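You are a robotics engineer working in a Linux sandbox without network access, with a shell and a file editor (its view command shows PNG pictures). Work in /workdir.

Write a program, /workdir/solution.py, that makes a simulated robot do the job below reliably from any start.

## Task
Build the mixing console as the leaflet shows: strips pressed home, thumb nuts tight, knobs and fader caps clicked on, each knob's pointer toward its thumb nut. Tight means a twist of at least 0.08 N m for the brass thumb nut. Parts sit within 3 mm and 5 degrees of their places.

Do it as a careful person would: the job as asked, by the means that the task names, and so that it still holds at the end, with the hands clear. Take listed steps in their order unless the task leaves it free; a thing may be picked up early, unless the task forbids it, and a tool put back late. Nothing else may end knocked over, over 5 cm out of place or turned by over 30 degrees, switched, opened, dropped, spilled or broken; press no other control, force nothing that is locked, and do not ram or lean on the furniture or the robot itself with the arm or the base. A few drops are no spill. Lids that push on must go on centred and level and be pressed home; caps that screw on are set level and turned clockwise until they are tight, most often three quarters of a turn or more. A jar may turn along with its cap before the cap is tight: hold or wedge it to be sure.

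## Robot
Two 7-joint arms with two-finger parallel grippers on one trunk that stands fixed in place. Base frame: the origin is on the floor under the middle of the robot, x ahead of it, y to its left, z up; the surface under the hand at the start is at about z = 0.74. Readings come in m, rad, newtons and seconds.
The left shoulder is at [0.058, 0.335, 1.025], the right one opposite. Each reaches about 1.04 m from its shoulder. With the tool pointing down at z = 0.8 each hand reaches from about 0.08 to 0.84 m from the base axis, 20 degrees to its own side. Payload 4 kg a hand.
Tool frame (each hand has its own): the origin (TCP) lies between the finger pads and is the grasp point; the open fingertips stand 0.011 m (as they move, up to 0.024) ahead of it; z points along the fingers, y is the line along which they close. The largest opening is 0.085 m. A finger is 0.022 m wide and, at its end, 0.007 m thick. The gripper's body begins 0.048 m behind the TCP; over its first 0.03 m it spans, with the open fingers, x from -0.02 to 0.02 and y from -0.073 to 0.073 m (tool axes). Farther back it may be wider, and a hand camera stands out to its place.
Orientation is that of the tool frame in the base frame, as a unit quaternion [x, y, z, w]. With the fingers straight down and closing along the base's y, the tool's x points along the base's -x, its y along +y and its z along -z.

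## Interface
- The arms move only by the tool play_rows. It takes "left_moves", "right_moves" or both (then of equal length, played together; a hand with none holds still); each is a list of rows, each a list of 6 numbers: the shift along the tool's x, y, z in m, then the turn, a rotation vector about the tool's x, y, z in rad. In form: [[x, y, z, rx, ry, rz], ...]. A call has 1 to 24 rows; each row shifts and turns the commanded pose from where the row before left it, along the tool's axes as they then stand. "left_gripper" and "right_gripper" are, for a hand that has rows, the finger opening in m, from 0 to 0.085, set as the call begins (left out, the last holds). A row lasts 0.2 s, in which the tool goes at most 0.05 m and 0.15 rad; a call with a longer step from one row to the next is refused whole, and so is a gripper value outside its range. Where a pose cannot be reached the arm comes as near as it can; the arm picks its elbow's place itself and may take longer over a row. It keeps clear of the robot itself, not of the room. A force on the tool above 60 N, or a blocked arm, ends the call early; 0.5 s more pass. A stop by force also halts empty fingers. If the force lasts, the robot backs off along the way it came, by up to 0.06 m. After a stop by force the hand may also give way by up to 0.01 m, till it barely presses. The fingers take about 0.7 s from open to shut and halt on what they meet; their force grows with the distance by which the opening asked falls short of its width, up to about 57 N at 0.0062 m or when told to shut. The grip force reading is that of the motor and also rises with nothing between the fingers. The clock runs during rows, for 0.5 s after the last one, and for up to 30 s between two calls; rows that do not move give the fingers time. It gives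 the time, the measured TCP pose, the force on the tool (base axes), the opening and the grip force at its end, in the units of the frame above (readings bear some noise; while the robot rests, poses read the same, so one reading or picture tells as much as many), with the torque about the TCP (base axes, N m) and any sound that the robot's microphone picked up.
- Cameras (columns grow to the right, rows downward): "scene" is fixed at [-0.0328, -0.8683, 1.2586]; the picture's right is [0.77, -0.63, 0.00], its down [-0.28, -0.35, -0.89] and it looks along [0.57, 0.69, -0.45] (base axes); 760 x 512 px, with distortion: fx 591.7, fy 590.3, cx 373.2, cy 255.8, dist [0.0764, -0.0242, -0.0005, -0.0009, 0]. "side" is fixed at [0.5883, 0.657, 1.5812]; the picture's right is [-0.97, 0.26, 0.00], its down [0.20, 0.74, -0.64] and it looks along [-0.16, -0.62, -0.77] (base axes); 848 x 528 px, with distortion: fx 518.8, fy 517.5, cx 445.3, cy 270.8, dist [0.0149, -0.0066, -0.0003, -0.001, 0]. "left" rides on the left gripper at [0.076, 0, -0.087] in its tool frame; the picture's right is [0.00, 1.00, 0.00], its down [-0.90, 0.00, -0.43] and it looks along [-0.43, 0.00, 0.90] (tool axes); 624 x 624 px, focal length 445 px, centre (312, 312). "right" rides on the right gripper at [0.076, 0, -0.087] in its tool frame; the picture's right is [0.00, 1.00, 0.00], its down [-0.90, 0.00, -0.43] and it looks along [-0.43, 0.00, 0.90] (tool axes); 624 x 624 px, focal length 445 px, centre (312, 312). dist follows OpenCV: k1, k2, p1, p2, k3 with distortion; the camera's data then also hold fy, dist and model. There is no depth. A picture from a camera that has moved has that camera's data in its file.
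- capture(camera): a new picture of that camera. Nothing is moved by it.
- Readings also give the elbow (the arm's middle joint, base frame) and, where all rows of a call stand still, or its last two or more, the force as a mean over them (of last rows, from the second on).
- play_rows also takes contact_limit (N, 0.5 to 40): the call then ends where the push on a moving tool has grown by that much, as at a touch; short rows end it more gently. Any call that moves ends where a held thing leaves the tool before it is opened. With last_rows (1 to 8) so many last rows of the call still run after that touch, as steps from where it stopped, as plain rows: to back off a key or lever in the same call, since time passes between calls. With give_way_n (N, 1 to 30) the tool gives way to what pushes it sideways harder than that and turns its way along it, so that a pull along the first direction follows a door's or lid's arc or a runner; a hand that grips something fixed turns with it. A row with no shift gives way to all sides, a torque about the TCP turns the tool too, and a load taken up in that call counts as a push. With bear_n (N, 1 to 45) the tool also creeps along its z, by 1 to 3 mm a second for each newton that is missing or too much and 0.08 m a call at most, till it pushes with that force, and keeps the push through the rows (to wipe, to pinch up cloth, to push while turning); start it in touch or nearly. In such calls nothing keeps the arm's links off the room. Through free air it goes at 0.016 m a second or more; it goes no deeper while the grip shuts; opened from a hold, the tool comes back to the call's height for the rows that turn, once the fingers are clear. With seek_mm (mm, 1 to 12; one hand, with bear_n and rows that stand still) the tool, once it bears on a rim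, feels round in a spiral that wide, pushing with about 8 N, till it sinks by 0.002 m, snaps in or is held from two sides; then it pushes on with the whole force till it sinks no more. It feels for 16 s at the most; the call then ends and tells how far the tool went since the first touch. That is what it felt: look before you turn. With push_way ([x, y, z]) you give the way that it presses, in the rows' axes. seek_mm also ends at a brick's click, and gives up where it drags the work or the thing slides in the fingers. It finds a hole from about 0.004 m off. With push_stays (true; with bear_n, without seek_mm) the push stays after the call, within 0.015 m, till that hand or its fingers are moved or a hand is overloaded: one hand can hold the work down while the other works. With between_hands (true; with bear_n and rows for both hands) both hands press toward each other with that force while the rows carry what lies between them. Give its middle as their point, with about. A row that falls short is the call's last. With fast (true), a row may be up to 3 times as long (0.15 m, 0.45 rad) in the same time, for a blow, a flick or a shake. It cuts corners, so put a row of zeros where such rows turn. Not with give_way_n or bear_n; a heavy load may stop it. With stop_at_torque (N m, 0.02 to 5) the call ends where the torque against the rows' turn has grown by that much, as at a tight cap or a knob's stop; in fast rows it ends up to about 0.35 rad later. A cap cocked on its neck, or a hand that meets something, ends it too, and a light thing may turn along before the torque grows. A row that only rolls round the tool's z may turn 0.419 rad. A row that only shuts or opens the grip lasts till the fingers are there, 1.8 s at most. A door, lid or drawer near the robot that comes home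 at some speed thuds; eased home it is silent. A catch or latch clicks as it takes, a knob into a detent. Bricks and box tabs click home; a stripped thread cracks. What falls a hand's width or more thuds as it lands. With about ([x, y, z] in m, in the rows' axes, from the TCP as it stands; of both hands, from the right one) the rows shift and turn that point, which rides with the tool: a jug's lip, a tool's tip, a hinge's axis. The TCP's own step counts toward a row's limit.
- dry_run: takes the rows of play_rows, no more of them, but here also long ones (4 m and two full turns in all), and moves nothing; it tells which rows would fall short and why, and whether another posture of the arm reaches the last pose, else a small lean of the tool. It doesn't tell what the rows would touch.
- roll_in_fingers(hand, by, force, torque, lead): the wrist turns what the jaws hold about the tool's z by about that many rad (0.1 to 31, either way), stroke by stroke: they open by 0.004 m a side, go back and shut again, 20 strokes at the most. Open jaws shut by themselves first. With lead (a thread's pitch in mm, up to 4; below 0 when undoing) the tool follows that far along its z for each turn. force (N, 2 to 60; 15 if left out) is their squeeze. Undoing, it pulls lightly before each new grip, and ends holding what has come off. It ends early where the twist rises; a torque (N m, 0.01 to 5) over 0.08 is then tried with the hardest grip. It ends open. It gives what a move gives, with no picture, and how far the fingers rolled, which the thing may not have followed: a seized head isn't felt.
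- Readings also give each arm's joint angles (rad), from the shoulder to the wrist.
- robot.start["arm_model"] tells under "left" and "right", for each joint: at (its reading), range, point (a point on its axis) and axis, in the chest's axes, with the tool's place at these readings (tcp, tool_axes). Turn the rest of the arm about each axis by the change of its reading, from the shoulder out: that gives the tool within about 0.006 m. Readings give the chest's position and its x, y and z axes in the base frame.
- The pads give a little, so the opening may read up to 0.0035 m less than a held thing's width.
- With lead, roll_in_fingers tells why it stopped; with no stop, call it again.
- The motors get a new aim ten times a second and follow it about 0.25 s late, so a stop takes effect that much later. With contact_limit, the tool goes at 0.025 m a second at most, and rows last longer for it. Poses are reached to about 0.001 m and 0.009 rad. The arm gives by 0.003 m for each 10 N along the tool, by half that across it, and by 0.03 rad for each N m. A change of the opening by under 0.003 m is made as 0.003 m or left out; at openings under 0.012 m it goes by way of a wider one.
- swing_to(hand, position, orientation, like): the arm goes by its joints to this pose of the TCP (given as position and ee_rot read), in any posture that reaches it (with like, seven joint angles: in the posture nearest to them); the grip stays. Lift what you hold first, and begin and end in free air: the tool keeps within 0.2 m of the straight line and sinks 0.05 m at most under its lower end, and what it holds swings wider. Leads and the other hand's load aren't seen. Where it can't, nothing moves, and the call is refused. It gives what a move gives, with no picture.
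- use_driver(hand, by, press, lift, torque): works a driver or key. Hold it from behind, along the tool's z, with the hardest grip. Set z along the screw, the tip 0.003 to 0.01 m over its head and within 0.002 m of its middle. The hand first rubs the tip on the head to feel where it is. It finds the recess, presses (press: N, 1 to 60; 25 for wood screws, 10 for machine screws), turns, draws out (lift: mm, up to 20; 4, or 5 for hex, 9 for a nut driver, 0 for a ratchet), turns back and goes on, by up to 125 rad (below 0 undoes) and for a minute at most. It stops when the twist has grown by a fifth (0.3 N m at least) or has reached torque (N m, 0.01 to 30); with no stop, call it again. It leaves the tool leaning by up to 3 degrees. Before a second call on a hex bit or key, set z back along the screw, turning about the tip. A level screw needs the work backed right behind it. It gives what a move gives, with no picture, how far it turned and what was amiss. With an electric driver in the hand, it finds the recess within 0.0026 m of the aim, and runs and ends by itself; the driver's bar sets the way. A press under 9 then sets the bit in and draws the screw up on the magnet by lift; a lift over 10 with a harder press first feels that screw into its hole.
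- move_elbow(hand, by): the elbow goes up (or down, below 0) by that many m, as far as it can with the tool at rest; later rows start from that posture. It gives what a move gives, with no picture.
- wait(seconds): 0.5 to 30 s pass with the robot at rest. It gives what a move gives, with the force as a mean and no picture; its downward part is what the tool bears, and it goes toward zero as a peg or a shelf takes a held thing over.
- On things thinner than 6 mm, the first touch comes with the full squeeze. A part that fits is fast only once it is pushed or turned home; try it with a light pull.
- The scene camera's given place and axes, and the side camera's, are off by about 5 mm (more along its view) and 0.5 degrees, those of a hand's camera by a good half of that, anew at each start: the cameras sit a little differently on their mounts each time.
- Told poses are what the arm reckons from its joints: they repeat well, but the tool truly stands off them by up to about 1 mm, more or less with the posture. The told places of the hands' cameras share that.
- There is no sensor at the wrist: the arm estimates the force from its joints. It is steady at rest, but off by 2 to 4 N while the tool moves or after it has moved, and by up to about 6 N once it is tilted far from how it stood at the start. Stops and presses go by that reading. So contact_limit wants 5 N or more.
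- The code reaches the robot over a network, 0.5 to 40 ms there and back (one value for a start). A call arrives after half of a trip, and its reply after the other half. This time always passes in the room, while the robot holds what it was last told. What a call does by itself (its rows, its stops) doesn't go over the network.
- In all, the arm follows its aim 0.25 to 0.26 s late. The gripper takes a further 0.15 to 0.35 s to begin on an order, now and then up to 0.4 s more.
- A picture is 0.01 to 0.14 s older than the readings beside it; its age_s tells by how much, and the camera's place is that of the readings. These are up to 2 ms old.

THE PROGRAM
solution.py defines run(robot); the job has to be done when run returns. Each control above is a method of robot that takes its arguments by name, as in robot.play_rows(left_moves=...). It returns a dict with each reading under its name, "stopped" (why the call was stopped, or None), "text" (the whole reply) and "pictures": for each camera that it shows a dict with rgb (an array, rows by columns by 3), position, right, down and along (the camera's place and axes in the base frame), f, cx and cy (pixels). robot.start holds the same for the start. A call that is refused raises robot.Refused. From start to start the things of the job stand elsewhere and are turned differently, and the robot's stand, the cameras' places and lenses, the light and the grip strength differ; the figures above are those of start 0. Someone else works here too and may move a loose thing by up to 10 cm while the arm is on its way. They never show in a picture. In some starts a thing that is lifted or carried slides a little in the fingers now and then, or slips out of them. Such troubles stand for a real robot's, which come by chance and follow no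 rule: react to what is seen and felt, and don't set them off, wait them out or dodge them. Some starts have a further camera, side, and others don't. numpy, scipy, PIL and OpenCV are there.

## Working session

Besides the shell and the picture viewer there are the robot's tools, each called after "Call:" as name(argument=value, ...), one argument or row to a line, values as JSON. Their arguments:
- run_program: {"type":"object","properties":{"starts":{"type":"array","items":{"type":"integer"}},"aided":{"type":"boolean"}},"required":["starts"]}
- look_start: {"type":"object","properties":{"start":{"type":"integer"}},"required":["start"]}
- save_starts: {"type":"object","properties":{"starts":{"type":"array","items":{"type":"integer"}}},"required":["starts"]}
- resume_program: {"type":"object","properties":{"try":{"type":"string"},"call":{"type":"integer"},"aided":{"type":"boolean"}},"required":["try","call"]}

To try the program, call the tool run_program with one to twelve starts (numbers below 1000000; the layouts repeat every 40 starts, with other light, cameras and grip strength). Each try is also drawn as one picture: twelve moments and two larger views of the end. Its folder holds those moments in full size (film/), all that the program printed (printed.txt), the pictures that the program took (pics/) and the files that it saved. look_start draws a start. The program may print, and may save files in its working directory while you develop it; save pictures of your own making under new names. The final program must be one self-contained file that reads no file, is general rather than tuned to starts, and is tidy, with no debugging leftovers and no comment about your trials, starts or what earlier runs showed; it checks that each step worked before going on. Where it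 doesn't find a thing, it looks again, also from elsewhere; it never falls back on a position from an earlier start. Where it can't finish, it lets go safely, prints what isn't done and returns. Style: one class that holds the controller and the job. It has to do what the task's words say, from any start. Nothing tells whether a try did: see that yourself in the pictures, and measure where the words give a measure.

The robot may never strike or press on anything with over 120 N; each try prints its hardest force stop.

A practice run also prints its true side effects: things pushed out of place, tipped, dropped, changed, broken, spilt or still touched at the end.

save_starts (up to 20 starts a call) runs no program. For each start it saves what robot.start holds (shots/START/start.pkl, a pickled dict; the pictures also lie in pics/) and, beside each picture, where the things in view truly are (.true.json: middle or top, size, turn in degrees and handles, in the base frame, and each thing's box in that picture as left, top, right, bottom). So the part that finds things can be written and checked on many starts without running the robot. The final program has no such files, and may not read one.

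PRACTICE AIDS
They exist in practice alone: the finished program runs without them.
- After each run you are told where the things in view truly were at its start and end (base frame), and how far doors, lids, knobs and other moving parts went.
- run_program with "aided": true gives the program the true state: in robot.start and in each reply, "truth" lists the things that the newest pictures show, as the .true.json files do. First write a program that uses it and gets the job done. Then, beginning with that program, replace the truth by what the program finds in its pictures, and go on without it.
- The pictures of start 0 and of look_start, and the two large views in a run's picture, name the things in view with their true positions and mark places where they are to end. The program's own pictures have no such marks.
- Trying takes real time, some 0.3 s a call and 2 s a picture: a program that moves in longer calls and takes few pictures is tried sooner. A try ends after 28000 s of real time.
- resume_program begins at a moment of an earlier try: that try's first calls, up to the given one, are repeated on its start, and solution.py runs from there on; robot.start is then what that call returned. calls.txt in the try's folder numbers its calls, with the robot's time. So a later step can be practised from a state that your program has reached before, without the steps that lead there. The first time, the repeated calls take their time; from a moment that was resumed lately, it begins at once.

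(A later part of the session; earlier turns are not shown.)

```bash
cd /workdir; ls; ls src dev; wc -l src/*; cat src/a_shapes.py
```

```text
dev
pics
runs
shots
solution.py
src
start0
dev:
ba.py
base.py
build.py
cal0.pkl
colstat.py
crops.py
dims.py
exp_phys.py
exp_phys2.py
exp_phys3.py
exp_survey.py
known0.pkl
known1.pkl
known10.pkl
known11.pkl
known2.pkl
known3.pkl
known4.pkl
known5.pkl
known6.pkl
known7.pkl
known8.pkl
known9.pkl
layouts.py
m.png
m1.py
m2.png
m2.py
m3.py
m4.py
meas.py
mont.py
reach.py
sh.py
sheet0.png
sheet1.png
sheet2.png
sheet3.png
show.sh
src_v1
t1.py
t10.py
t11.py
t12.py
t2.py
t3.py
t4.py
t5.py
t6.py
t7.py
t8.py
t9.py
vt.py
wrap.py
x1.py

src:
a_shapes.py
b_vision.py
c_find.py
d_plan.py
e_job.py
  312 src/a_shapes.py
  161 src/b_vision.py
  410 src/c_find.py
  237 src/d_plan.py
  462 src/e_job.py
 1582 total
"""Builds the mixing console: strips, thumb nuts, large knobs, small knobs, fader caps.

Every thing is a small set of boxes and cylinders.  These shapes serve to find the things in
the hand cameras' pictures, to measure their poses from their edges, and to keep the hands clear.
"""
from functools import lru_cache
from itertools import combinations, product
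from types import SimpleNamespace

import cv2
import numpy as np
from scipy.spatial.transform import Rotation

MM = 0.001
TABLE_Z = 0.74
UP = np.array([0.0, 0.0, 1.0])
HANDS = ("left", "right")

TABLE, RED, YELLOW, GREEN, BLUE, GREY, WOOD, DARK, BLACK, WHITE, BRASS, STEEL, MIRROR, PAPER, HAND = range(15)
COLOURS = {RED: "red", YELLOW: "yellow", GREEN: "green", BLUE: "blue"}
# Brightness, red/green and blue/green of each paint, as logarithms relative to the table top.
TONES = np.array([
    [0.0, 0.0, 0.0], [-0.7, 0.9, 0.15], [-0.2, 0.0, -0.7], [-0.7, -0.68, -0.17], [-0.7, -0.5, 0.7],
    [-0.1, -0.12, 0.27], [-0.7, 0.2, 0.05], [-1.0, -0.12, 0.27], [-1.7, -0.1, 0.25],
    [0.1, -0.12, 0.25], [-0.3, 0.15, -0.75], [-0.3, -0.1, 0.22], [-0.4, -0.05, 0.1],
    [0.1, -0.12, 0.25], [-1.7, -0.1, 0.25]])

# The console's frame: x across the bays, y toward the studs.  A strip's frame has the same axes.
BAY_X = {RED: -90.0, YELLOW: -48.0, GREEN: -6.0, BLUE: 36.0}
STRIP_Y, STRIP_Z, TAB_Y = 9.25, 10.0, -23.0
PLATE_TOP = 43.2
DECK_Z = TABLE_Z + (STRIP_Z + PLATE_TOP) * MM
STRIP_LIE = np.radians(84)
STEPS = ("strip", "nut", "large knob", "small knob", "cap")
# Per small part: its place along the strip, the height of its underside there, its width, its height.
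PARTS = {
    "nut": SimpleNamespace(y=76.0, z=43.3, width=20.4, height=15.0),
    "large knob": SimpleNamespace(y=41.2, z=45.0, width=22.0, height=17.8),
    "small knob": SimpleNamespace(y=9.0, z=45.0, width=16.0, height=17.8),
    "cap": SimpleNamespace(y=-67.0, z=44.5, width=14.0, height=15.8),
}
LEAFLET_WIDTH, LEAFLET_LEAN = 0.42, 0.44


def rotation(vector):
    return cv2.Rodrigues(np.array(vector, float))[0]


def rotation_vector(matrix):
    return Rotation.from_matrix(matrix).as_rotvec()


def yawed(angle):
    return rotation(UP * angle)


def unit(vector):
    return vector / np.maximum(np.linalg.norm(vector, axis=-1, keepdims=True), 1e-12)


def wrapped(angle):
    return (angle + np.pi) % (2 * np.pi) - np.pi


def pose(axes=np.eye(3), origin=(0.0, 0.0, 0.0)):
    matrix = np.eye(4)
    matrix[:3, :3], matrix[:3, 3] = axes, origin
    return matrix


def shifted(frame, shift):
    return pose(frame[:3, :3], frame[:3, 3] + shift)


def inverse(frame):
    return pose(frame[:3, :3].T, -frame[:3, :3].T @ frame[:3, 3])


def apply(frame, points):
    return points @ frame[:3, :3].T + frame[:3, 3]


def box(x, y, z, paint, is_round=False):
    """A solid from its ranges in mm: centre, half sizes, whether it is round about z, paint."""
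    ranges = np.array([x, y, z], float) * MM
    return [*ranges.mean(1), *np.ptp(ranges, axis=1) / 2, is_round, paint]


def around(middle, size):
    return middle - size / 2, middle + size / 2


def disc(x, y, diameter, z, paint):
    return box(around(x, diameter), around(y, diameter), z, paint, True)


def console_solids():
    solids = [box((-112, 112), (-101, 101.7), (0, 49.9), DARK), box((58.1, 112), (-81.1, 99.7), (50, 53), GREY),
              box((-126, -112), (-104, 104.5), (0, 57), WOOD), box((112, 126), (-104, 104.5), (0, 57), WOOD)]
    for y in (40.3, 76.4):
        solids += [box((62, 108), around(y, 29.8), (53, 55.1), BLACK), box((64.7, 105.2), around(y, 24.4), (55.1, 55.3), WHITE)]
    for colour, x in BAY_X.items():
        solids += [box(around(x, 35.1), (-71.75, 59.75), (49.9, 50), BLACK),
                   box(around(x, 36.3), (-98.9, -84.55), (50, 50.5), colour),
                   disc(x, STRIP_Y + PARTS["nut"].y, 5.8, (50, 63), STEEL)]
    return solids


def strip_solids(colour):
    solids = [box(around(0, 33), (-79.4, 48.6), (0, 40.4), MIRROR),
              box(around(0, 41.1), (-90, 90), (40.4, PLATE_TOP), GREY),
              box((-20.65, -15.45), (-90.15, 60.2), (PLATE_TOP, PLATE_TOP + 0.2), colour),
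              box((15.45, 20.65), (-90.15, 60.2), (PLATE_TOP, PLATE_TOP + 0.2), colour),
              box(around(0, 6.4), around(TAB_Y, 23), (PLATE_TOP, 64.7), colour),
              box(around(0, 2.3), (-85, -41), (PLATE_TOP, PLATE_TOP + 0.2), BLACK),
              box(around(0, 7.8), around(PARTS["cap"].y, 13.9), (PLATE_TOP, 44.6), BLACK),
              box(around(0, 3), around(PARTS["cap"].y, 8), (44.6, 53), MIRROR)]
    return solids + [disc(0, PARTS[kind].y, 6, (PLATE_TOP, 55), MIRROR) for kind in ("large knob", "small knob")]


def part_solids(kind, colour):
    width, top = PARTS[kind].width, PARTS[kind].height
    if kind == "nut":
        return [disc(0, 0, width, (2.6, top - 0.3), BRASS), disc(0, 0, 14, (0, 2.6), BRASS),
                disc(0, 0, 6.2, (-0.05, top), BLACK)]
    mark = BLACK if colour == YELLOW else WHITE
    if kind == "cap":
        return [box(around(0, width), around(0, 23.8), (0, top), colour),
                box(around(0, 12.4), around(0, 2), (top, top + 0.2), mark),
                box(around(0, 3.6), around(0, 8.6), (-0.05, 0), BLACK)]
    return [disc(0, 0, width, (0, top - 1.2), colour), disc(0, 0, width - 0.8, (top - 1.2, top), colour),
            box(around(0, 2), (0.8, width / 2 - 0.6), (top, top + 0.4), mark), disc(0, 0, 6.2, (-0.05, 0), BLACK)]


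def leaflet_solids():
    """The board, and in steps the stand behind it."""
    return [box(around(0, LEAFLET_WIDTH / MM), (38 * step, 38 * step + 38), (18 * step, 297 - 32 * step), PAPER)
            for step in range(6)]


def tip_reach(opening):
    """How far the fingertips stand ahead of the tool's origin."""
    return (np.sqrt(57.15 ** 2 - (opening / MM / 2 - 5.8) ** 2) - 32.8) * MM


def hand_solids(opening):
    tip, inner = tip_reach(opening) / MM, opening / MM / 2
    solids = [box((-20, 20), around(0, max(132, 2 * inner + 62)), (-78, -48), HAND),
              disc(0, 0, 92, (-150, -68), HAND), disc(0, 0, 100, (-310, -150), HAND),
              disc(0, 0, 160, (-235, -165), HAND), box((30, 98), (-23, 23), (-125, -87), HAND)]
    for low, high, thick, half in ((0, 6, 8.5, 11), (6, 20, 12.5, 11), (20, 37, 17, 13.5),
                                   (37, 48, 31, 13.5), (48, tip + 48, 33, 19.5)):
        solids += [box((-half, half), (side * inner, side * (inner + thick)), (tip - high, tip - low), HAND)
                   for side in (-1, 1)]
    return solids


def outline_samples(solids, spacing):
    """Points on the solids' rims and edges, with the edges' directions."""
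    points, tangents = [], []
    for solid in solids:
        centre, half = solid[:3], solid[3:6]
        levels = (-1, 1) if half[2] > 0.75 * MM else (1,)
        if solid[6]:
            angles = np.linspace(0, 2 * np.pi, max(12, int(2 * np.pi * half[0] / spacing)), endpoint=False)
            cos, sin, one = np.cos(angles), np.sin(angles), np.ones_like(angles)
            points += [centre + half * np.c_[cos, sin, level * one] for level in levels]
            tangents += [np.c_[-sin, cos, 0 * one]] * len(levels)
            continue
        for axis in range(3 if len(levels) == 2 else 2):
            count = max(1, int(2 * half[axis] / spacing))
            run = np.outer((np.arange(count) + 0.5) * 2 / count - 1, np.eye(3)[axis])
            for signs in product((-1, 1), (-1, 1) if axis == 2 else levels):
                points.append(centre + half * (run + np.insert(signs, axis, 0)))
                tangents.append(np.tile(np.eye(3)[axis], (count, 1)))
    return np.vstack(points), np.vstack(tangents)


def surface_samples(solids):
    """Points all over the solids' surfaces, closer together on thin solids."""
    points = []
    for solid in solids:
        half = solid[3:6]
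        spacing = np.clip(np.sort(half)[1] * 0.6, 5 * MM, 18 * MM)
        grid = np.array(list(product(*(np.linspace(-1, 1, int(np.ceil(2 * h / spacing)) + 1) for h in half))))
        grid = grid[np.abs(grid).max(1) > 0.999]
        if solid[6]:
            grid[:, :2] = unit(grid[:, :2]) * np.abs(grid[:, :2]).max(1, keepdims=True)
        points.append(solid[:3] + half * grid)
    return np.vstack(points)


@lru_cache(maxsize=None)
def shape(kind, variant=None):
    """The shape of a kind of thing; the variant is its colour, or a hand's opening."""
    builders = {"console": console_solids, "leaflet": leaflet_solids,
                "strip": lambda: strip_solids(variant), "hand": lambda: hand_solids(variant)}
    solids = np.array(builders[kind]() if kind in builders else part_solids(kind, variant), float)
    low, high = (solids[:, :3] - solids[:, 3:6]).min(0), (solids[:, :3] + solids[:, 3:6]).max(0)
    edges, tangents = outline_samples(solids, np.clip(np.max(high - low) / 65, 0.8 * MM, 5 * MM))
    return SimpleNamespace(solids=solids, centre=(low + high) / 2, half=(high - low) / 2, edges=edges,
                           tangents=tangents, corners=np.array(list(product(*zip(low, high)))),
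                           surface=surface_samples(solids[solids[:, 5] > 0.75 * MM]))


def seat_of(kind, bay):
    """Where a part of this bay belongs, in the console's frame."""
    y, z = (0, 0) if kind == "strip" else (PARTS[kind].y, PARTS[kind].z)
    return pose(origin=np.array([BAY_X[bay], STRIP_Y + y, STRIP_Z + z]) * MM)


def make_thing(kind, colour, frame):
    return SimpleNamespace(kind=kind, colour=colour, frame=frame, shape=shape(kind, colour))


def moved(thing, frame):
    return SimpleNamespace(**{**vars(thing), "frame": frame})


def middle(thing):
    return apply(thing.frame, thing.shape.centre)


def turned(thing, turn, pivot, shift=0):
    """A thing after a turn (a rotation vector) about a point, and a shift."""
    return moved(thing, pose(rotation(turn), pivot - rotation(turn) @ pivot + shift) @ thing.frame)


def handle(thing):
    """The point that the fingers go for: a strip's tab, or a small part's middle."""
    return apply(thing.frame, np.array([0, TAB_Y, 54]) * MM) if thing.kind == "strip" else middle(thing)


def undersides(kind):
    """The directions in a part's frame that may point down when it rests, the upright one first."""
    if kind == "strip":
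        return [rotation([0, lie, 0]) @ -UP for lie in (0, STRIP_LIE, -STRIP_LIE)]
    return [-UP, *np.eye(3)[0 if kind == "cap" else 1:]]


def lying_on(underside):
    """The least turn that makes a direction point down."""
    return rotation(unit(np.cross(UP, underside) + [1e-9, 0, 0]) * np.arccos(np.clip(-underside[2], -1, 1)))


def is_upright(thing):
    return thing.frame[2, 2] > 0.98


def clearance(thing):
    """How high a thing's lowest point is over the table."""
    return apply(thing.frame, thing.shape.surface)[:, 2].min() - TABLE_Z


def resting(kind, colour, axes, place, level=TABLE_Z):
    """A thing with these axes that rests on a level surface with its middle over the place."""
    form = shape(kind, colour)
    origin = np.r_[place[:2] - axes[:2] @ form.centre, level - np.min(form.surface @ axes[2])]
    return make_thing(kind, colour, pose(axes, origin))


def ray_lengths(origin, rays, centres, halves, rounds):
    """How far each ray goes until it enters each solid; infinite where it misses."""
    offset = origin - centres
    slope = 1 / np.where(np.abs(rays) < 1e-9, 1e-9, rays)[:, None]
    mid, span = -offset * slope, halves * np.abs(slope)
    enter, leave = (mid - span).max(2), (mid + span).min(2)
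    if np.any(rounds):
        flat, off = rays[:, :2], offset[rounds, :2]
        square = np.maximum((flat ** 2).sum(1, keepdims=True), 1e-12)
        closest = -(flat @ off.T) / square
        chord = closest ** 2 - ((off ** 2).sum(1) - halves[rounds, 0] ** 2) / square
        root = np.sqrt(np.abs(chord)) * np.sign(chord)
        enter[:, rounds] = np.maximum(enter[:, rounds], closest - root)
        leave[:, rounds] = np.minimum(leave[:, rounds], closest + root)
    return np.where((enter <= leave) & (enter > 0), enter, np.inf)


def cast(eye, rays, things):
    """For each ray: its length to the first hit, the paint there, and which thing it is (-1: table)."""
    length = np.where(rays[:, 2] < -1e-3, (TABLE_Z - 0.5 * MM - eye[2]) / np.minimum(rays[:, 2], -1e-3), 9.0)
    paint, owner = np.full(len(rays), TABLE), np.full(len(rays), -1)
    for index, thing in enumerate(things):
        form, axes = thing.shape, thing.frame[:3, :3]
        origin, local = (eye - thing.frame[:3, 3]) @ axes, rays @ axes
        toward = form.centre - origin
        near = np.flatnonzero(toward @ toward - np.maximum(local @ toward, 0) ** 2 <= form.half @ form.half)
        if len(near):
            solids = form.solids
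            lengths = ray_lengths(origin, local[near], solids[:, :3], solids[:, 3:6], solids[:, 6] > 0)
            first, shortest = lengths.argmin(1), lengths.min(1)
            closer = shortest < length[near]
            hit = near[closer]
            length[hit], paint[hit], owner[hit] = shortest[closer], solids[first[closer], 7], index
    return length, paint, owner


def distance_to(points, things, limit=0.03):
    """The least distance of any of the points from the things, or the limit if that is less."""
    least = limit
    for thing in things:
        form = thing.shape
        local = (points - thing.frame[:3, 3]) @ thing.frame[:3, :3]
        local = local[(np.abs(local - form.centre) < form.half + max(least, 0)).all(1)]
        if len(local):
            solids = form.solids
            offset = np.abs(local[:, None] - solids[:, :3])
            rounds = solids[:, 6] > 0
            offset[:, rounds, 0], offset[:, rounds, 1] = np.hypot(offset[:, rounds, 0], offset[:, rounds, 1]), 0
            gap = offset - solids[:, 3:6]
            least = min(least, np.min(np.linalg.norm(np.maximum(gap, 0), axis=2) + np.minimum(gap.max(2), 0)))
    return least
```

```bash
cd /workdir; cat src/b_vision.py
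```

```text
# Seeing

# Typical tones (red/green, blue/green) of each kind of pixel, in light, sheen and shade.
SWATCHES = ((TABLE, 0.0, 0.0), (TABLE, 0.08, -0.14), (GREY, -0.12, 0.27), (WOOD, 0.22, 0.07),
            (RED, 0.9, 0.13), (RED, 0.52, 0.17), (YELLOW, 0.0, -0.55), (YELLOW, 0.15, -0.7),
            (GREEN, -0.6, -0.12), (GREEN, -0.42, 0.03), (BLUE, -0.5, 0.7), (BLUE, -0.36, 0.55))


def tones_of(rgb):
    logs = np.log(rgb + 10.0)
    return np.stack([logs.mean(-1), logs[..., 0] - logs[..., 1], logs[..., 2] - logs[..., 1]], -1)


def told_camera(picture):
    left, _, right = np.linalg.svd(np.array([picture["right"], picture["down"], picture["along"]]).T)
    return pose(left @ right, picture["position"])


def table_tone(pictures):
    """The table top's tone in one camera: that of most of the bright, warm pixels in its middle."""
    tones = np.vstack([tones_of(p["rgb"][150:375:3, ::3].astype(np.float32)).reshape(-1, 3) for p in pictures])
    tones = tones[(tones[:, 2] < -0.15) & (tones[:, 0] > np.median(tones[:, 0]) - 0.15)]
    return np.median(tones, axis=0)


def make_view(picture, mount, tone, hand):
    """A picture with its camera's pose, each pixel's tone and sort, and the hand that shows in it."""
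    rgb = picture["rgb"].astype(np.float32)
    smooth = tones_of(cv2.GaussianBlur(rgb, (0, 0), 0.7)) - tone
    swatches = np.array(SWATCHES)
    nearest = ((smooth[..., None, 1:] - swatches[:, 1:]) ** 2).sum(-1).argmin(-1)
    sorts = swatches[nearest, 0].astype(np.uint8)
    sorts[np.isin(sorts, (TABLE, GREY)) & (smooth[..., 0] < -0.75)] = DARK
    return SimpleNamespace(rgb=rgb, tones=smooth, sorts=sorts, frame=told_camera(picture) @ mount, hand=hand,
                           focal=picture["f"], centre=np.array([picture["cx"], picture["cy"]]) - 0.5,
                           size=np.array(rgb.shape[1::-1]))


def project(view, points):
    local = (points - view.frame[:3, 3]) @ view.frame[:3, :3]
    return local[..., :2] / np.maximum(local[..., 2:], 1e-3) * view.focal + view.centre


def rays_through(view, pixels):
    flat = (pixels - view.centre) / view.focal
    return unit(np.concatenate([flat, np.ones_like(flat[..., :1])], -1)) @ view.frame[:3, :3].T


def on_level(view, pixels, height):
    rays, eye = rays_through(view, pixels), view.frame[:3, 3]
    return eye + rays * (height - eye[2]) / np.minimum(rays[..., 2:], -1e-3)


def inside(view, pixels, margin=0):
    return ((pixels >= margin) & (pixels <= view.size - 1 - margin)).all(-1)


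def sample(image, pixels):
    pixels = pixels.astype(np.float32)
    return cv2.remap(image, pixels[..., 0], pixels[..., 1], cv2.INTER_LINEAR, borderMode=cv2.BORDER_REPLICATE)


def visible_share(view, thing, others):
    """The share of a thing that is in the picture and not behind other things or the fingers."""
    eye, points = view.frame[:3, 3], apply(thing.frame, thing.shape.surface[::3])
    length = cast(eye, unit(points - eye), [view.hand, *others])[0]
    return np.mean(inside(view, project(view, points), 2) & (length > np.linalg.norm(points - eye, axis=1) - 2 * MM))


def contour(thing, eye):
    """A thing's edge points and their directions, with the sides of its cylinders as the eye sees them."""
    form, local_eye = thing.shape, apply(inverse(thing.frame), eye)
    points, tangents = [form.edges], [form.tangents]
    for solid in form.solids[(form.solids[:, 6] > 0) & (form.solids[:, 5] > 3 * MM)]:
        toward = local_eye[:2] - solid[:2]
        spread = np.arccos(min(1.0, solid[3] / np.linalg.norm(toward)))
        run = np.outer(np.linspace(-0.8, 0.8, 8) * solid[5], UP)
        for angle in np.arctan2(toward[1], toward[0]) + np.array([-spread, spread]):
            points.append(solid[:3] + solid[3] * np.array([np.cos(angle), np.sin(angle), 0]) + run)
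            tangents.append(np.tile(UP, (len(run), 1)))
    return apply(thing.frame, np.vstack(points)), np.vstack(tangents) @ thing.frame[:3, :3].T


def find_edges(view, group, others, reach):
    """Looks across each visible edge of some things for the change of paint that belongs there."""
    eye = view.frame[:3, 3]
    points, tangents = (np.vstack(a) for a in zip(*(contour(thing, eye) for thing in group)))
    pixels = project(view, points)
    along = unit(project(view, points + 0.1 * MM * tangents) - pixels)
    keep = inside(view, pixels, reach + 3)
    points, pixels, along = points[keep], pixels[keep], along[keep]
    across = along[:, ::-1] * [1, -1]
    scene = [*group, view.hand, *others]
    probes = pixels + np.array([0.0, -1.0, 1.0, -4.0, 4.0])[:, None, None] * across
    length, paint, _ = (a.reshape(5, -1) for a in cast(eye, rays_through(view, probes.reshape(-1, 2)), scene))
    expected = (TONES[paint[2]] - TONES[paint[1]]) * [0.4, 1, 1]
    keep = ((length[0] > np.linalg.norm(points - eye, axis=1) - 0.7 * MM) & (paint != HAND).all(0)
            & ~np.isin(paint[1:3], (WOOD, MIRROR)).any(0) & (np.linalg.norm(expected, axis=1) > 0.19))
    points, pixels, along, across, expected = (a[keep] for a in (points, pixels, along, across, expected))
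    if len(points) == 0:
        return SimpleNamespace(points=points, across=across, found=pixels, good=keep[keep])
    steps = np.arange(-reach - 1, reach + 1.01, 0.5)
    line = pixels[:, None] + steps[:, None] * across[:, None]
    rgb = sum(sample(view.rgb, line + side * along[:, None]) for side in (-1, 0, 1)) / 3
    tones = tones_of(rgb) * [0.4, 1, 1]
    change = tones[:, 4:] - tones[:, :-4]
    wanted = np.einsum("nsk,nk->ns", change, unit(expected))
    agreement = np.clip(wanted / (np.linalg.norm(change, axis=2) + 0.02), 0, 1)
    sharpness = np.linalg.norm(rgb[:, 3:-1] - rgb[:, 1:-3], axis=2)
    steps, rows = steps[2:-2], np.arange(len(points))
    response = np.sqrt(np.maximum(wanted, 0) * sharpness) * agreement * np.exp(-0.5 * (steps / reach) ** 2)
    best = response.argmax(1)
    window = np.abs(steps - steps[best, None]) <= 1.5
    weight = np.maximum(sharpness - 0.5 * np.max(sharpness * window, axis=1, keepdims=True), 0) * window + 1e-9 * window
    offset = (weight * steps).sum(1) / weight.sum(1)
    good = (wanted[rows, best] > np.maximum(0.04, 0.1 * np.linalg.norm(expected, axis=1))) & (np.abs(offset) < reach - 0.4)
    return SimpleNamespace(points=points, across=across, found=pixels + offset[:, None] * across, good=good)


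def fit_edges(views, group, others, slack, reaches=(10, 5, 3), axes=np.eye(3), mount_slack=(0,) * 6):
    """Moves a group of things as one until their edges lie on those in the views.

    The slack tells how far it may be off: three shifts and three turns along the given axes.
    With mount_slack the views' common camera mount is corrected too.  The result holds the first
    thing's frame, that correction, and the number and share of the edge points that agree.
    """
    pivot = middle(group[0])
    stiffness = np.diag(1 / (np.r_[slack, mount_slack] + 1e-7) ** 2)
    state = np.zeros(12)

    def placed():
        turn = rotation(axes @ state[3:6])
        motion = pose(turn, pivot + axes @ state[:3] - turn @ pivot)
        mount = pose(rotation(state[9:]), state[6:9])
        return motion, mount, [moved(view, view.frame @ mount) for view in views]

    for reach in reaches:
        motion, mount, cameras = placed()
        edges = [find_edges(view, [moved(t, motion @ t.frame) for t in group], others, reach) for view in cameras]
        anchors = [apply(inverse(motion), e.points[e.good]) for e in edges]
        for scale in (reach / 2, reach / 4, reach / 6, reach / 6):
            motion, mount, cameras = placed()
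            rows, errors = [], []
            for view, edge, anchor in zip(cameras, edges, anchors):
                points, across, turn = apply(motion, anchor), edge.across[edge.good], view.frame[:3, :3]
                local = (points - view.frame[:3, 3]) @ turn
                pull = np.c_[across, -(across * local[:, :2]).sum(1) / local[:, 2]] * view.focal / local[:, 2:]
                push = pull @ turn.T
                rows.append(np.c_[push @ axes, np.cross(points - pivot, push) @ axes, -pull, -np.cross(local, pull)])
                errors.append(((edge.found[edge.good] - project(view, points)) * across).sum(1))
            rows, errors = np.vstack(rows), np.concatenate(errors)
            weighted = rows.T * (0.5 / (1 + (errors / scale) ** 2))
            normal = weighted @ rows + stiffness
            state += np.linalg.solve(normal, weighted @ errors - stiffness @ state)
    motion, mount, _ = placed()
    count = int(np.sum(np.abs(errors) < 1.2))
    return SimpleNamespace(frame=motion @ group[0].frame, mount=mount, count=count, shift=state[:6],
                           share=count / max(1, sum(len(e.points) for e in edges)),
                           doubt=np.sqrt(np.diag(np.linalg.inv(normal)))[:6])
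```

```bash
cd /workdir; cat src/c_find.py
```

```text
# How strongly a pixel of each sort (table, own colour, other colour, grey, wood, dark) speaks for a paint.
EVIDENCE = {GREY: (-1.5, -1, -2, 1.5, -1, 0.4), MIRROR: (-0.3, -1, -2, 1.2, -1, 0.5), STEEL: (-0.5, -1, -1, 1, -1, 0),
            WOOD: (-1, -2, -2, -1, 2, 0), DARK: (-2, -1, -1, -0.3, -0.5, 1), BLACK: (-1, -0.3, -0.3, 0.3, -0.3, 1),
            WHITE: (0, -1, -1, 0.5, -1, -1), **{colour: (-2, 5, -3, -1, -1, -0.7) for colour in COLOURS}}


@lru_cache(maxsize=None)
def evidence_table():
    table = np.zeros((HAND + 1, DARK + 1))
    for paint, (plain, own, other, *rest) in EVIDENCE.items():
        table[paint] = [plain, *(own if colour == paint else other for colour in COLOURS), *rest]
    return table


def patch(view, points, count):
    """About so many pixels, in a grid that covers the points as the view shows them."""
    pixels = project(view, points)
    low, high = np.clip(pixels.min(0), 0, view.size - 1), np.clip(pixels.max(0), 0, view.size - 1)
    step = max(0.7, np.sqrt(np.prod(high - low) / count))
    grid = np.meshgrid(*(np.arange(a, b + 0.01, step) for a, b in zip(low, high)))
    return np.stack(grid, -1), step


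def scorer(view, points, others, count=2500):
    """A function that tells how well a thing near the points explains the view, in square centimetres."""
    pixels, step = patch(view, points, count)
    eye, pixels = view.frame[:3, 3], pixels.reshape(-1, 2)
    rays, sorts = rays_through(view, pixels), view.sorts[tuple(np.round(pixels).astype(int).T[::-1])]
    free_length, behind, _ = cast(eye, rays, [view.hand, *others])
    table = evidence_table()

    def score(thing):
        length, paint, owner = cast(eye, rays, [thing])
        shown = (owner == 0) & (length < free_length) & (behind != PAPER)
        gain = table[paint[shown], sorts[shown]] - np.maximum(table[behind[shown], sorts[shown]], 0)
        return float(gain @ (length[shown] * step / view.focal * 100) ** 2)
    return score


def cube(centre, half):
    return centre + np.array(list(product((-1, 1), repeat=3))) * half


def blobs(mask):
    """The patches in a mask: their outlines, areas, centres, and the middles of their thickest parts."""
    mask = cv2.morphologyEx(mask.astype(np.uint8), cv2.MORPH_CLOSE, np.ones((3, 3), np.uint8))
    found = []
    for outline in cv2.findContours(mask, cv2.RETR_EXTERNAL, cv2.CHAIN_APPROX_SIMPLE)[0]:
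        if cv2.contourArea(outline) < 25:
            continue
        moments = cv2.moments(cv2.convexHull(outline))
        left, top, width, height = cv2.boundingRect(outline)
        depth = cv2.distanceTransform(np.pad(mask[top:top + height, left:left + width], 1), cv2.DIST_L2, 3)
        found.append(SimpleNamespace(
            outline=outline[:, 0].astype(float), area=moments["m00"], thickness=2 * depth.max(),
            centre=np.array([moments["m10"], moments["m01"]]) / moments["m00"],
            core=np.argwhere(depth >= 0.75 * depth.max()).mean(0)[::-1] + [left - 1, top - 1]))
    return found


def scale_at(view, point):
    """The size in m of a pixel at a point."""
    return (point - view.frame[:3, 3]) @ view.frame[:3, 2] / view.focal


def find_console(views):
    """The console, from any two of its coloured bay labels that lie the right way apart."""
    guesses = []
    for view in views:
        labels = [(colour, on_level(view, blob.centre, TABLE_Z + 50.5 * MM), blob.area)
                  for colour in COLOURS for blob in blobs(view.sorts == colour)]
        labels = [(colour, place) for colour, place, area in labels if 250e-6 < area * scale_at(view, place) ** 2 < 800e-6]
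        for (first, a), (second, b) in combinations(labels, 2):
            if first != second and abs(np.linalg.norm(b - a) - (BAY_X[second] - BAY_X[first]) * MM) < 5 * MM:
                axes = yawed(np.arctan2(b[1] - a[1], b[0] - a[0]))
                label = np.array([(BAY_X[first] + BAY_X[second]) / 2, -91.7, 50.5]) * MM
                guess = make_thing("console", None, pose(axes, (a + b) / 2 - axes @ label))
                guesses.append((scorer(view, apply(guess.frame, guess.shape.corners), [])(guess), guess))
    score, console = max(guesses, key=lambda guess: guess[0], default=(0, None))
    return console if score > 100 else None


def find_leaflet(views, others):
    """The leaflet, from the line along which its white board stands on the table."""
    cell, half = 4 * MM, 170
    plan = np.stack([*np.meshgrid(*[np.arange(-half, half + 1) * cell] * 2), np.full((2 * half + 1,) * 2, TABLE_Z)], -1)
    plan[..., 0] += 0.7
    total, seen = np.zeros(plan.shape[:2], np.float32), np.zeros(plan.shape[:2], np.float32)
    for view in views:
        pixels, eye = project(view, plan), view.frame[:3, 3]
        shown = inside(view, pixels)
        shown[shown] = cast(eye, unit(plan[shown] - eye), [view.hand, *others])[2] < 0
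        white = (view.sorts == GREY) & (view.tones[..., 0] > -0.45)
        total += shown * sample(white.astype(np.float32) - (view.sorts == TABLE), pixels)
        seen += shown
    whiteness, best = total / np.maximum(seen, 1), (1.1, None)
    x, y = np.meshgrid(*[np.arange(-65, 66) * cell] * 2)
    for yaw in np.radians(np.arange(-180, 0.1, 1.5)):
        across, back = np.abs(x * np.cos(yaw) + y * np.sin(yaw)), y * np.cos(yaw) - x * np.sin(yaw)
        board = (across < LEAFLET_WIDTH / 2) & (np.abs(back - 0.008) < 0.008)
        front = (across < LEAFLET_WIDTH / 2) & (np.abs(back + 0.008) < 0.008)
        beside = (np.abs(across - LEAFLET_WIDTH / 2 - 0.02) < 0.02) & (np.abs(back - 0.008) < 0.008)
        pattern = (board / board.sum() - 0.4 * front / front.sum() - 0.6 * beside / beside.sum()).astype(np.float32)
        _, score, _, (column, row) = cv2.minMaxLoc(cv2.filter2D(whiteness, -1, pattern, borderType=cv2.BORDER_CONSTANT))
        if score > best[0]:
            best = score, make_thing("leaflet", None, pose(yawed(yaw) @ rotation([-LEAFLET_LEAN, 0, 0]), plan[row, column]))
    return best[1]


def stray_masks(view, others):
    """For each colour: the pixels that show it although none of the known things accounts for that."""
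    grid = np.stack(np.meshgrid(*(np.arange(1.0, size, 3) for size in view.size)), -1)
    paints = cast(view.frame[:3, 3], rays_through(view, grid.reshape(-1, 2)), [view.hand, *others])[1]
    paints = np.kron(paints.reshape(grid.shape[:2]), np.ones((3, 3), int))[:view.size[1], :view.size[0]]
    bridge = int(np.clip(9 * MM / scale_at(view, on_level(view, view.centre, DECK_Z)), 3, 31)) | 1
    masks = {}
    for colour in COLOURS:
        known = np.isin(paints, (colour, PAPER, BRASS if colour == YELLOW else colour))
        known |= (paints == WOOD) & (view.tones[..., 1] < 0.7) & (colour == RED)
        stray = (view.sorts == colour) & (cv2.dilate(known.astype(np.uint8), np.ones((7, 7), np.uint8)) == 0)
        stray = cv2.morphologyEx(stray.astype(np.uint8), cv2.MORPH_OPEN, np.ones((2, 2), np.uint8))
        stray = cv2.morphologyEx(stray, cv2.MORPH_CLOSE, cv2.getStructuringElement(cv2.MORPH_ELLIPSE, (bridge, bridge)))
        masks[colour] = (stray > 0) & (view.sorts == colour)
    return masks


def level_under(view, pixel, height, console):
    """The level on which a thing lies that shows at a pixel with a point this high: the table or the console."""
    local = apply(inverse(console.frame), on_level(view, pixel, DECK_Z + height))
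    return DECK_Z if (np.abs(local - console.shape.centre) < console.shape.half)[:2].all() else TABLE_Z


def triangulate(views, colour, place, others):
    """The point near a place at which all views show the most of a stray colour; None if there is none."""
    span = np.arange(-0.05, 0.051, 2.5 * MM)
    grid = np.stack(np.meshgrid(place[0] + span, place[1] + span, TABLE_Z + 0.065 + 1.2 * span), -1).reshape(len(span), -1, 3)
    votes = 1.0
    for view in views:
        density = cv2.GaussianBlur(stray_masks(view, others)[colour].astype(np.float32), (0, 0), 5 * MM / scale_at(view, place))
        votes = votes * (0.1 + sample(density, project(view, grid)))
    best = grid.reshape(-1, 3)[votes.argmax()]
    crest = (votes > 0.85 * votes.max()) & (np.linalg.norm(grid - best, axis=-1) < 0.02)
    return grid[crest].mean(0) if votes.max() ** (1 / len(views)) > 0.35 else None


def climb(thing, score, steps):
    """Moves a thing for as long as its score rises, by three shifts and three turns of these sizes at most."""
    best = score(thing)
    moves = np.kron(np.diag(steps)[np.flatnonzero(steps)], [[1], [-1]])
    for share in (1, 0.5, 0.25):
        for _ in range(4):
            before = best
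            for move in moves * share:
                other = turned(thing, move[3:], handle(thing), move[:3])
                value = score(other)
                if value > best:
                    best, thing = value, other
            if best == before:
                break
    return thing


def end_for_end(strip):
    return turned(strip, np.pi * strip.frame[:3, 2], handle(strip))


def strip_scorer(views, place, others):
    scores = [scorer(view, cube(place, [0.125, 0.125, 0.05]), others, 3500) for view in views]
    return lambda strip: sum(score(strip) for score in scores)


def strip_at(colour, axes, pixel, view, level):
    """A strip that rests on a level with its tab at a pixel."""
    strip = resting("strip", colour, axes, np.zeros(2), level)
    return moved(strip, shifted(strip.frame, on_level(view, pixel, handle(strip)[2]) - handle(strip)))


def best_strip(guesses, views, others, steps):
    """The best that some guesses of a strip's pose lead to, either way round, with its score."""
    found = []
    for strip in guesses:
        near = [view for view in views if inside(view, project(view, handle(strip)), -40)]
        score = strip_scorer(near, handle(strip), others)
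        strip = climb(strip, score, steps)
        strip = max(strip, climb(end_for_end(strip), score, steps), key=score)
        found.append((score(strip), strip))
    return max(found, key=lambda guess: guess[0], default=(0, None))


def find_strip(views, colour, others):
    """A loose strip, from the patches of its colour that may be its tab; the others begin with the console."""
    guesses = []
    for view in views:
        for blob in blobs(stray_masks(view, others)[colour]):
            level = level_under(view, blob.core, 35 * MM, others[0])
            place = on_level(view, blob.core, level + 35 * MM)
            near = view.sorts[tuple(np.round(patch(view, cube(place, 0.025), 400)[0]).astype(int).T[::-1])]
            if not 4 * MM < blob.thickness * scale_at(view, place) < 30 * MM or np.isin(near, (GREY, DARK)).mean() < 0.1:
                continue
            score = strip_scorer([view], place, others)
            for underside in undersides("strip"):
                strips = [strip_at(colour, yawed(yaw) @ lying_on(underside), blob.core, view, level)
                          for yaw in np.radians(range(0, 360, 12))]
                guesses.append(max(((score(strip), strip) for strip in strips), key=lambda guess: guess[0]))
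    guesses = [strip for _, strip in sorted(guesses, key=lambda guess: -guess[0])[:4]]
    score, strip = best_strip(guesses, views, others, [4 * MM, 4 * MM, 0, 0, 0, 0.05])
    if score < 25:
        return None
    strip.sure = clearance(strip) < MM
    return strip


def inspect_strip(views, colour, place, others):
    """A strip in any pose with its tab near a place, from close views of it; None if there is none."""
    tab = triangulate(views, colour, place, others)
    if tab is None:
        return None
    guesses, score = [], strip_scorer(views, tab, others)
    for yaw, pitch, lie in product(range(0, 360, 15), (-15, 0, 15), range(-84, 85, 28)):
        strip = make_thing("strip", colour, pose(Rotation.from_euler("ZXY", [yaw, pitch, lie], True).as_matrix()))
        guesses.append(moved(strip, shifted(strip.frame, tab - handle(strip))))
    value, strip = best_strip(sorted(guesses, key=score)[-4:], views, others, [3 * MM] * 3 + [0.08] * 3)
    fit = fit_edges(views, [strip], others, [0.004] * 3 + [0.06] * 3, (12, 8, 5, 3))
    return moved(strip, fit.frame) if value > 25 and fit.share > 0.4 else None


def examine_strip(view, strip, others):
    """A strip near its pose in the map, measured in a close view; None if it does not lie so."""
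    fit = fit_edges([view], [strip], others, [0.006, 0.006, 0.001, 0.005, 0.005, 0.08], (16, 9, 5, 3))
    seen, score = moved(strip, fit.frame), strip_scorer([view], handle(strip), others)
    return seen if fit.share > 0.45 and fit.count > 60 and score(seen) > max(score(end_for_end(seen)), 0) else None


def faces(part, eye, rays):
    """For rays toward a small part: whether each hits it, the paint there, and the surface's normal."""
    solids, axes = part.shape.solids, part.frame[:3, :3]
    origin, local = (eye - part.frame[:3, 3]) @ axes, rays @ axes
    lengths = ray_lengths(origin, local, solids[:, :3], solids[:, 3:6], solids[:, 6] > 0)
    first, length = solids[lengths.argmin(1)], lengths.min(1)
    hit = np.isfinite(length)
    offset = origin + local * np.where(hit, length, 0)[:, None] - first[:, :3]
    normal = np.sign(offset) * (np.abs(offset) > first[:, 3:6] - 1e-6)
    flank = (first[:, 6] > 0) & (normal[:, 2] == 0)
    normal[flank, :2] = offset[flank, :2] / first[flank, 3:4]
    return hit, first[:, 7], normal * hit[:, None]


def view_meter(view, centre, colour, others):
    """A function that tells how badly a small part at about this centre matches one view, from 0 up.

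    The part's shading, its marks and each kind of ground are filled with the tones that suit them best.
    The share of the picture's variation that is then left counts, and so does a wrong hue.
    """
    pixels, step = patch(view, cube(centre, [0.016, 0.016, 0.012]), 1700)
    eye, rays = view.frame[:3, 3], rays_through(view, pixels.reshape(-1, 2))
    free_length, behind, _ = cast(eye, rays, [view.hand, *others])
    usable = free_length > np.linalg.norm(centre - eye) - 5 * MM
    if usable.sum() < 300:
        return lambda part: 1.0
    tones = sample(view.tones, pixels).reshape(-1, 3)[usable] * [0.3, 1, 1]
    coloured = view.sorts[tuple(np.round(pixels.reshape(-1, 2)[usable]).astype(int).T[::-1])] == colour
    grounds = behind[:, None] == np.unique(behind[usable])

    def filled(regions):
        regions = regions.reshape(*pixels.shape[:2], -1).astype(np.float32)
        regions = cv2.GaussianBlur(regions, (0, 0), max(0.4, 1.1 / step)).reshape(len(rays), -1)[usable]
        return regions, np.linalg.solve(regions.T @ regions + 0.05 * np.eye(regions.shape[1]), regions.T @ tones)

    regions, fills = filled(grounds)
    variation = max(np.sum((regions @ fills - tones) ** 2), 1e-6)

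    def mismatch(part):
        hit, paint, normal = faces(part, eye, rays)
        regions, fills = filled(np.c_[hit & (paint == WHITE), hit & (paint == BLACK), hit, normal, grounds & ~hit[:, None]])
        fills[:2] *= fills[:2, :1] * [[1], [-1]] > 0
        body = (regions[:, 2] > 0.9) & coloured
        if body.sum() < 0.15 * regions[:, 2].sum() + 5:
            return 1.0
        off_hue = np.abs(tones[body].mean(0) - TONES[part.colour or BRASS])[1] * (0.6 if colour == YELLOW else 0.1)
        return float(np.sum((regions @ fills - tones) ** 2) / variation + off_hue)
    return mismatch


def mismatch_meter(views, centre, colour, others):
    meters = [view_meter(view, centre, colour, others) for view in views]
    return lambda part: sum(meter(part) for meter in meters) / len(meters)


def spun(part, angle):
    return moved(part, part.frame @ pose(yawed(angle)))


def aim_pointer(views, knob):
    """The knob, turned about its axis to where the views show its pointer."""
    form, turns, ridge = PARTS[knob.kind], np.radians(np.arange(0, 360, 3)), 0
    line = np.array([[side, form.width * share, form.height + 0.3] for side in (0, -2.2, 2.2)
                     for share in np.linspace(0.15, 0.38, 7)]) * MM
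    points = np.array([apply(spun(knob, turn).frame, line) for turn in turns])
    contrast = unit(TONES[BLACK if knob.colour == YELLOW else WHITE] - TONES[knob.colour])
    for view in views:
        facing = max(0, unit(view.frame[:3, 3] - middle(knob)) @ knob.frame[:3, 2])
        marked = (sample(view.tones, project(view, points)) @ contrast).reshape(len(turns), 3, -1)
        ridge += facing * np.mean(marked[:, 0] - 0.5 * marked[:, 1:].mean(1) - 0.5 * marked[:, 1:].max(1), axis=1)
    return spun(knob, turns[ridge.argmax()])


def part_guesses(views, colour, kinds, place, level, others, postures=None):
    """For each kind of small part and each of its postures: the pose at a place that suits the views best."""
    mismatch, guesses = mismatch_meter(views, place, colour, others), []
    adrift = len(views) > 1 and level > TABLE_Z
    for kind in kinds:
        for underside in undersides(kind)[:postures]:
            turns = kind == "cap" or underside[2] == 0
            parts = [resting(kind, None if kind == "nut" else colour, yawed(yaw) @ lying_on(underside), place, level)
                     for yaw in np.radians(range(0, 180, 15) if turns else [0])]
            steps = [MM, MM, MM * adrift, 0.12 * adrift, 0.12 * adrift, 0.12 * turns]
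            part = min(parts, key=mismatch)
            for half_turn in range(2 if underside[2] == 0 else 1):
                part = climb(turned(part, np.pi * half_turn * UP, middle(part)), lambda other: -mismatch(other), steps)
                guess = aim_pointer(views, part) if "knob" in kind else part
                guess.doubt = mismatch(guess)
                guesses.append(guess)
    return sorted(guesses, key=lambda guess: guess.doubt)


def part_blobs(view, others):
    """The stray patches of colour that may be whole small parts; the others begin with the console."""
    found, eye = [], view.frame[:3, 3]
    for colour, mask in stray_masks(view, others).items():
        for blob in blobs(mask):
            blob.colour, blob.level = colour, level_under(view, blob.centre, 9 * MM, others[0])
            blob.place = on_level(view, blob.centre, blob.level + 9 * MM)
            size = scale_at(view, blob.place)
            length, paint, owner = cast(eye, rays_through(view, blob.outline), [view.hand, *others])
            hidden = (length < np.linalg.norm(blob.place - eye) - 0.01) | (paint == BLACK) & (owner == 1)
            if (120e-6 < blob.area * size ** 2 < 1100e-6 and np.ptp(blob.outline, axis=0).max() * size < 45 * MM
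                    and inside(view, blob.outline, 2).all() and hidden.mean() < 0.2 and on_table(blob.place)):
                found.append(blob)
    return found


def on_table(place):
    return 0.2 < place[0] < 1.15 and abs(place[1]) < 0.75


def identify(view, blob, kinds, others):
    """The small part that a view shows at a patch; it is sure if it plainly stands on the table."""
    part = part_guesses([view], blob.colour, kinds, blob.place, blob.level, others, 1)[0]
    part.sure = part.doubt < 0.3 and blob.level == TABLE_Z
    part.doubt += range_doubt(view, blob.place)
    return part


def range_doubt(view, place):
    return 0.5 * np.linalg.norm(place - view.frame[:3, 3])


def inspect_part(views, colour, kinds, place, others):
    """A small part in any pose near a place, from close views of it; None if there is none."""
    centre = triangulate(views, colour, place, others)
    if centre is None:
        return None
    level = TABLE_Z if centre[2] < TABLE_Z + 0.02 else centre[2] - 9 * MM
    part = part_guesses(views, colour, kinds, centre, level, others)[0]
    if part.kind != "cap" and not is_upright(part):
        part = spun(part, np.arctan2(part.frame[2, 0], -part.frame[2, 1]))
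    return part if part.doubt < 0.6 else None


def is_gone(view, part, things):
    """Whether a view shows that a loose part is no longer where the map has it."""
    others = [thing for thing in things if thing is not part]
    if not inside(view, project(view, middle(part))) or visible_share(view, part, others) < 0.75:
        return False
    if part.kind == "strip":
        return scorer(view, apply(part.frame, part.shape.corners), others)(part) < 0
    pixels = tuple(np.round(np.clip(project(view, apply(part.frame, part.shape.surface)), 0, view.size - 1)).astype(int).T[::-1])
    glaring = part.kind == "nut" and np.ptp(view.tones[pixels][:, 0]) > 0.8
    return np.mean(view.sorts[pixels] == (part.colour or YELLOW)) < 0.08 and not glaring


def examine_part(view, part, kinds, others):
    """A small part near its pose in the map, measured in a close view; None if it does not lie so."""
    colour, place = part.colour or YELLOW, middle(part)
    if is_upright(part) and clearance(part) < MM:
        places = [blob.place for blob in part_blobs(view, others) if blob.colour == colour]
        places = [place] + [other for other in places if 2.5 * MM < np.linalg.norm(other - place) < 0.015]
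        seen = min((part_guesses([view], colour, kinds, other, TABLE_Z, others)[0] for other in places), key=lambda p: p.doubt)
        if seen.kind != part.kind or not is_upright(seen) or seen.doubt > 0.45:
            return None
        turn = np.arctan2(*(seen.frame[:3, :2].T @ part.frame[:3, 0])[::-1])
        seen = spun(seen, {"nut": turn, "cap": np.pi * (abs(turn) > np.pi / 2)}.get(seen.kind, 0))
    else:
        mismatch = mismatch_meter([view], place, colour, others)
        seen = climb(part, lambda other: -mismatch(other), [MM, MM, 0, 0, 0, 0])
        if mismatch(seen) > 0.7:
            return None
    fit = fit_edges([view], [seen], others, [0.002, 0.002, 0, 0, 0, 0.1 * (seen.kind != "nut")], (5, 3))
    return moved(part, fit.frame)


def pose_in_hand(view, part, others):
    """The frame of a held part, which may have shifted or turned a little between the fingers."""
    axes = view.hand.frame[:3, :3]
    if part.kind == "strip":
        return fit_edges([view], [part], others, [0.002, 0.001, 0.001, 0.01, 0.03, 0.01], (12, 6, 3), axes).frame
    turn = {"nut": 0, "cap": 0.01}.get(part.kind, 0.08)
    return fit_edges([view], [part], others, [0.002, 0.0005, 0, 0, 0, turn], (10, 5, 3), axes).frame
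```

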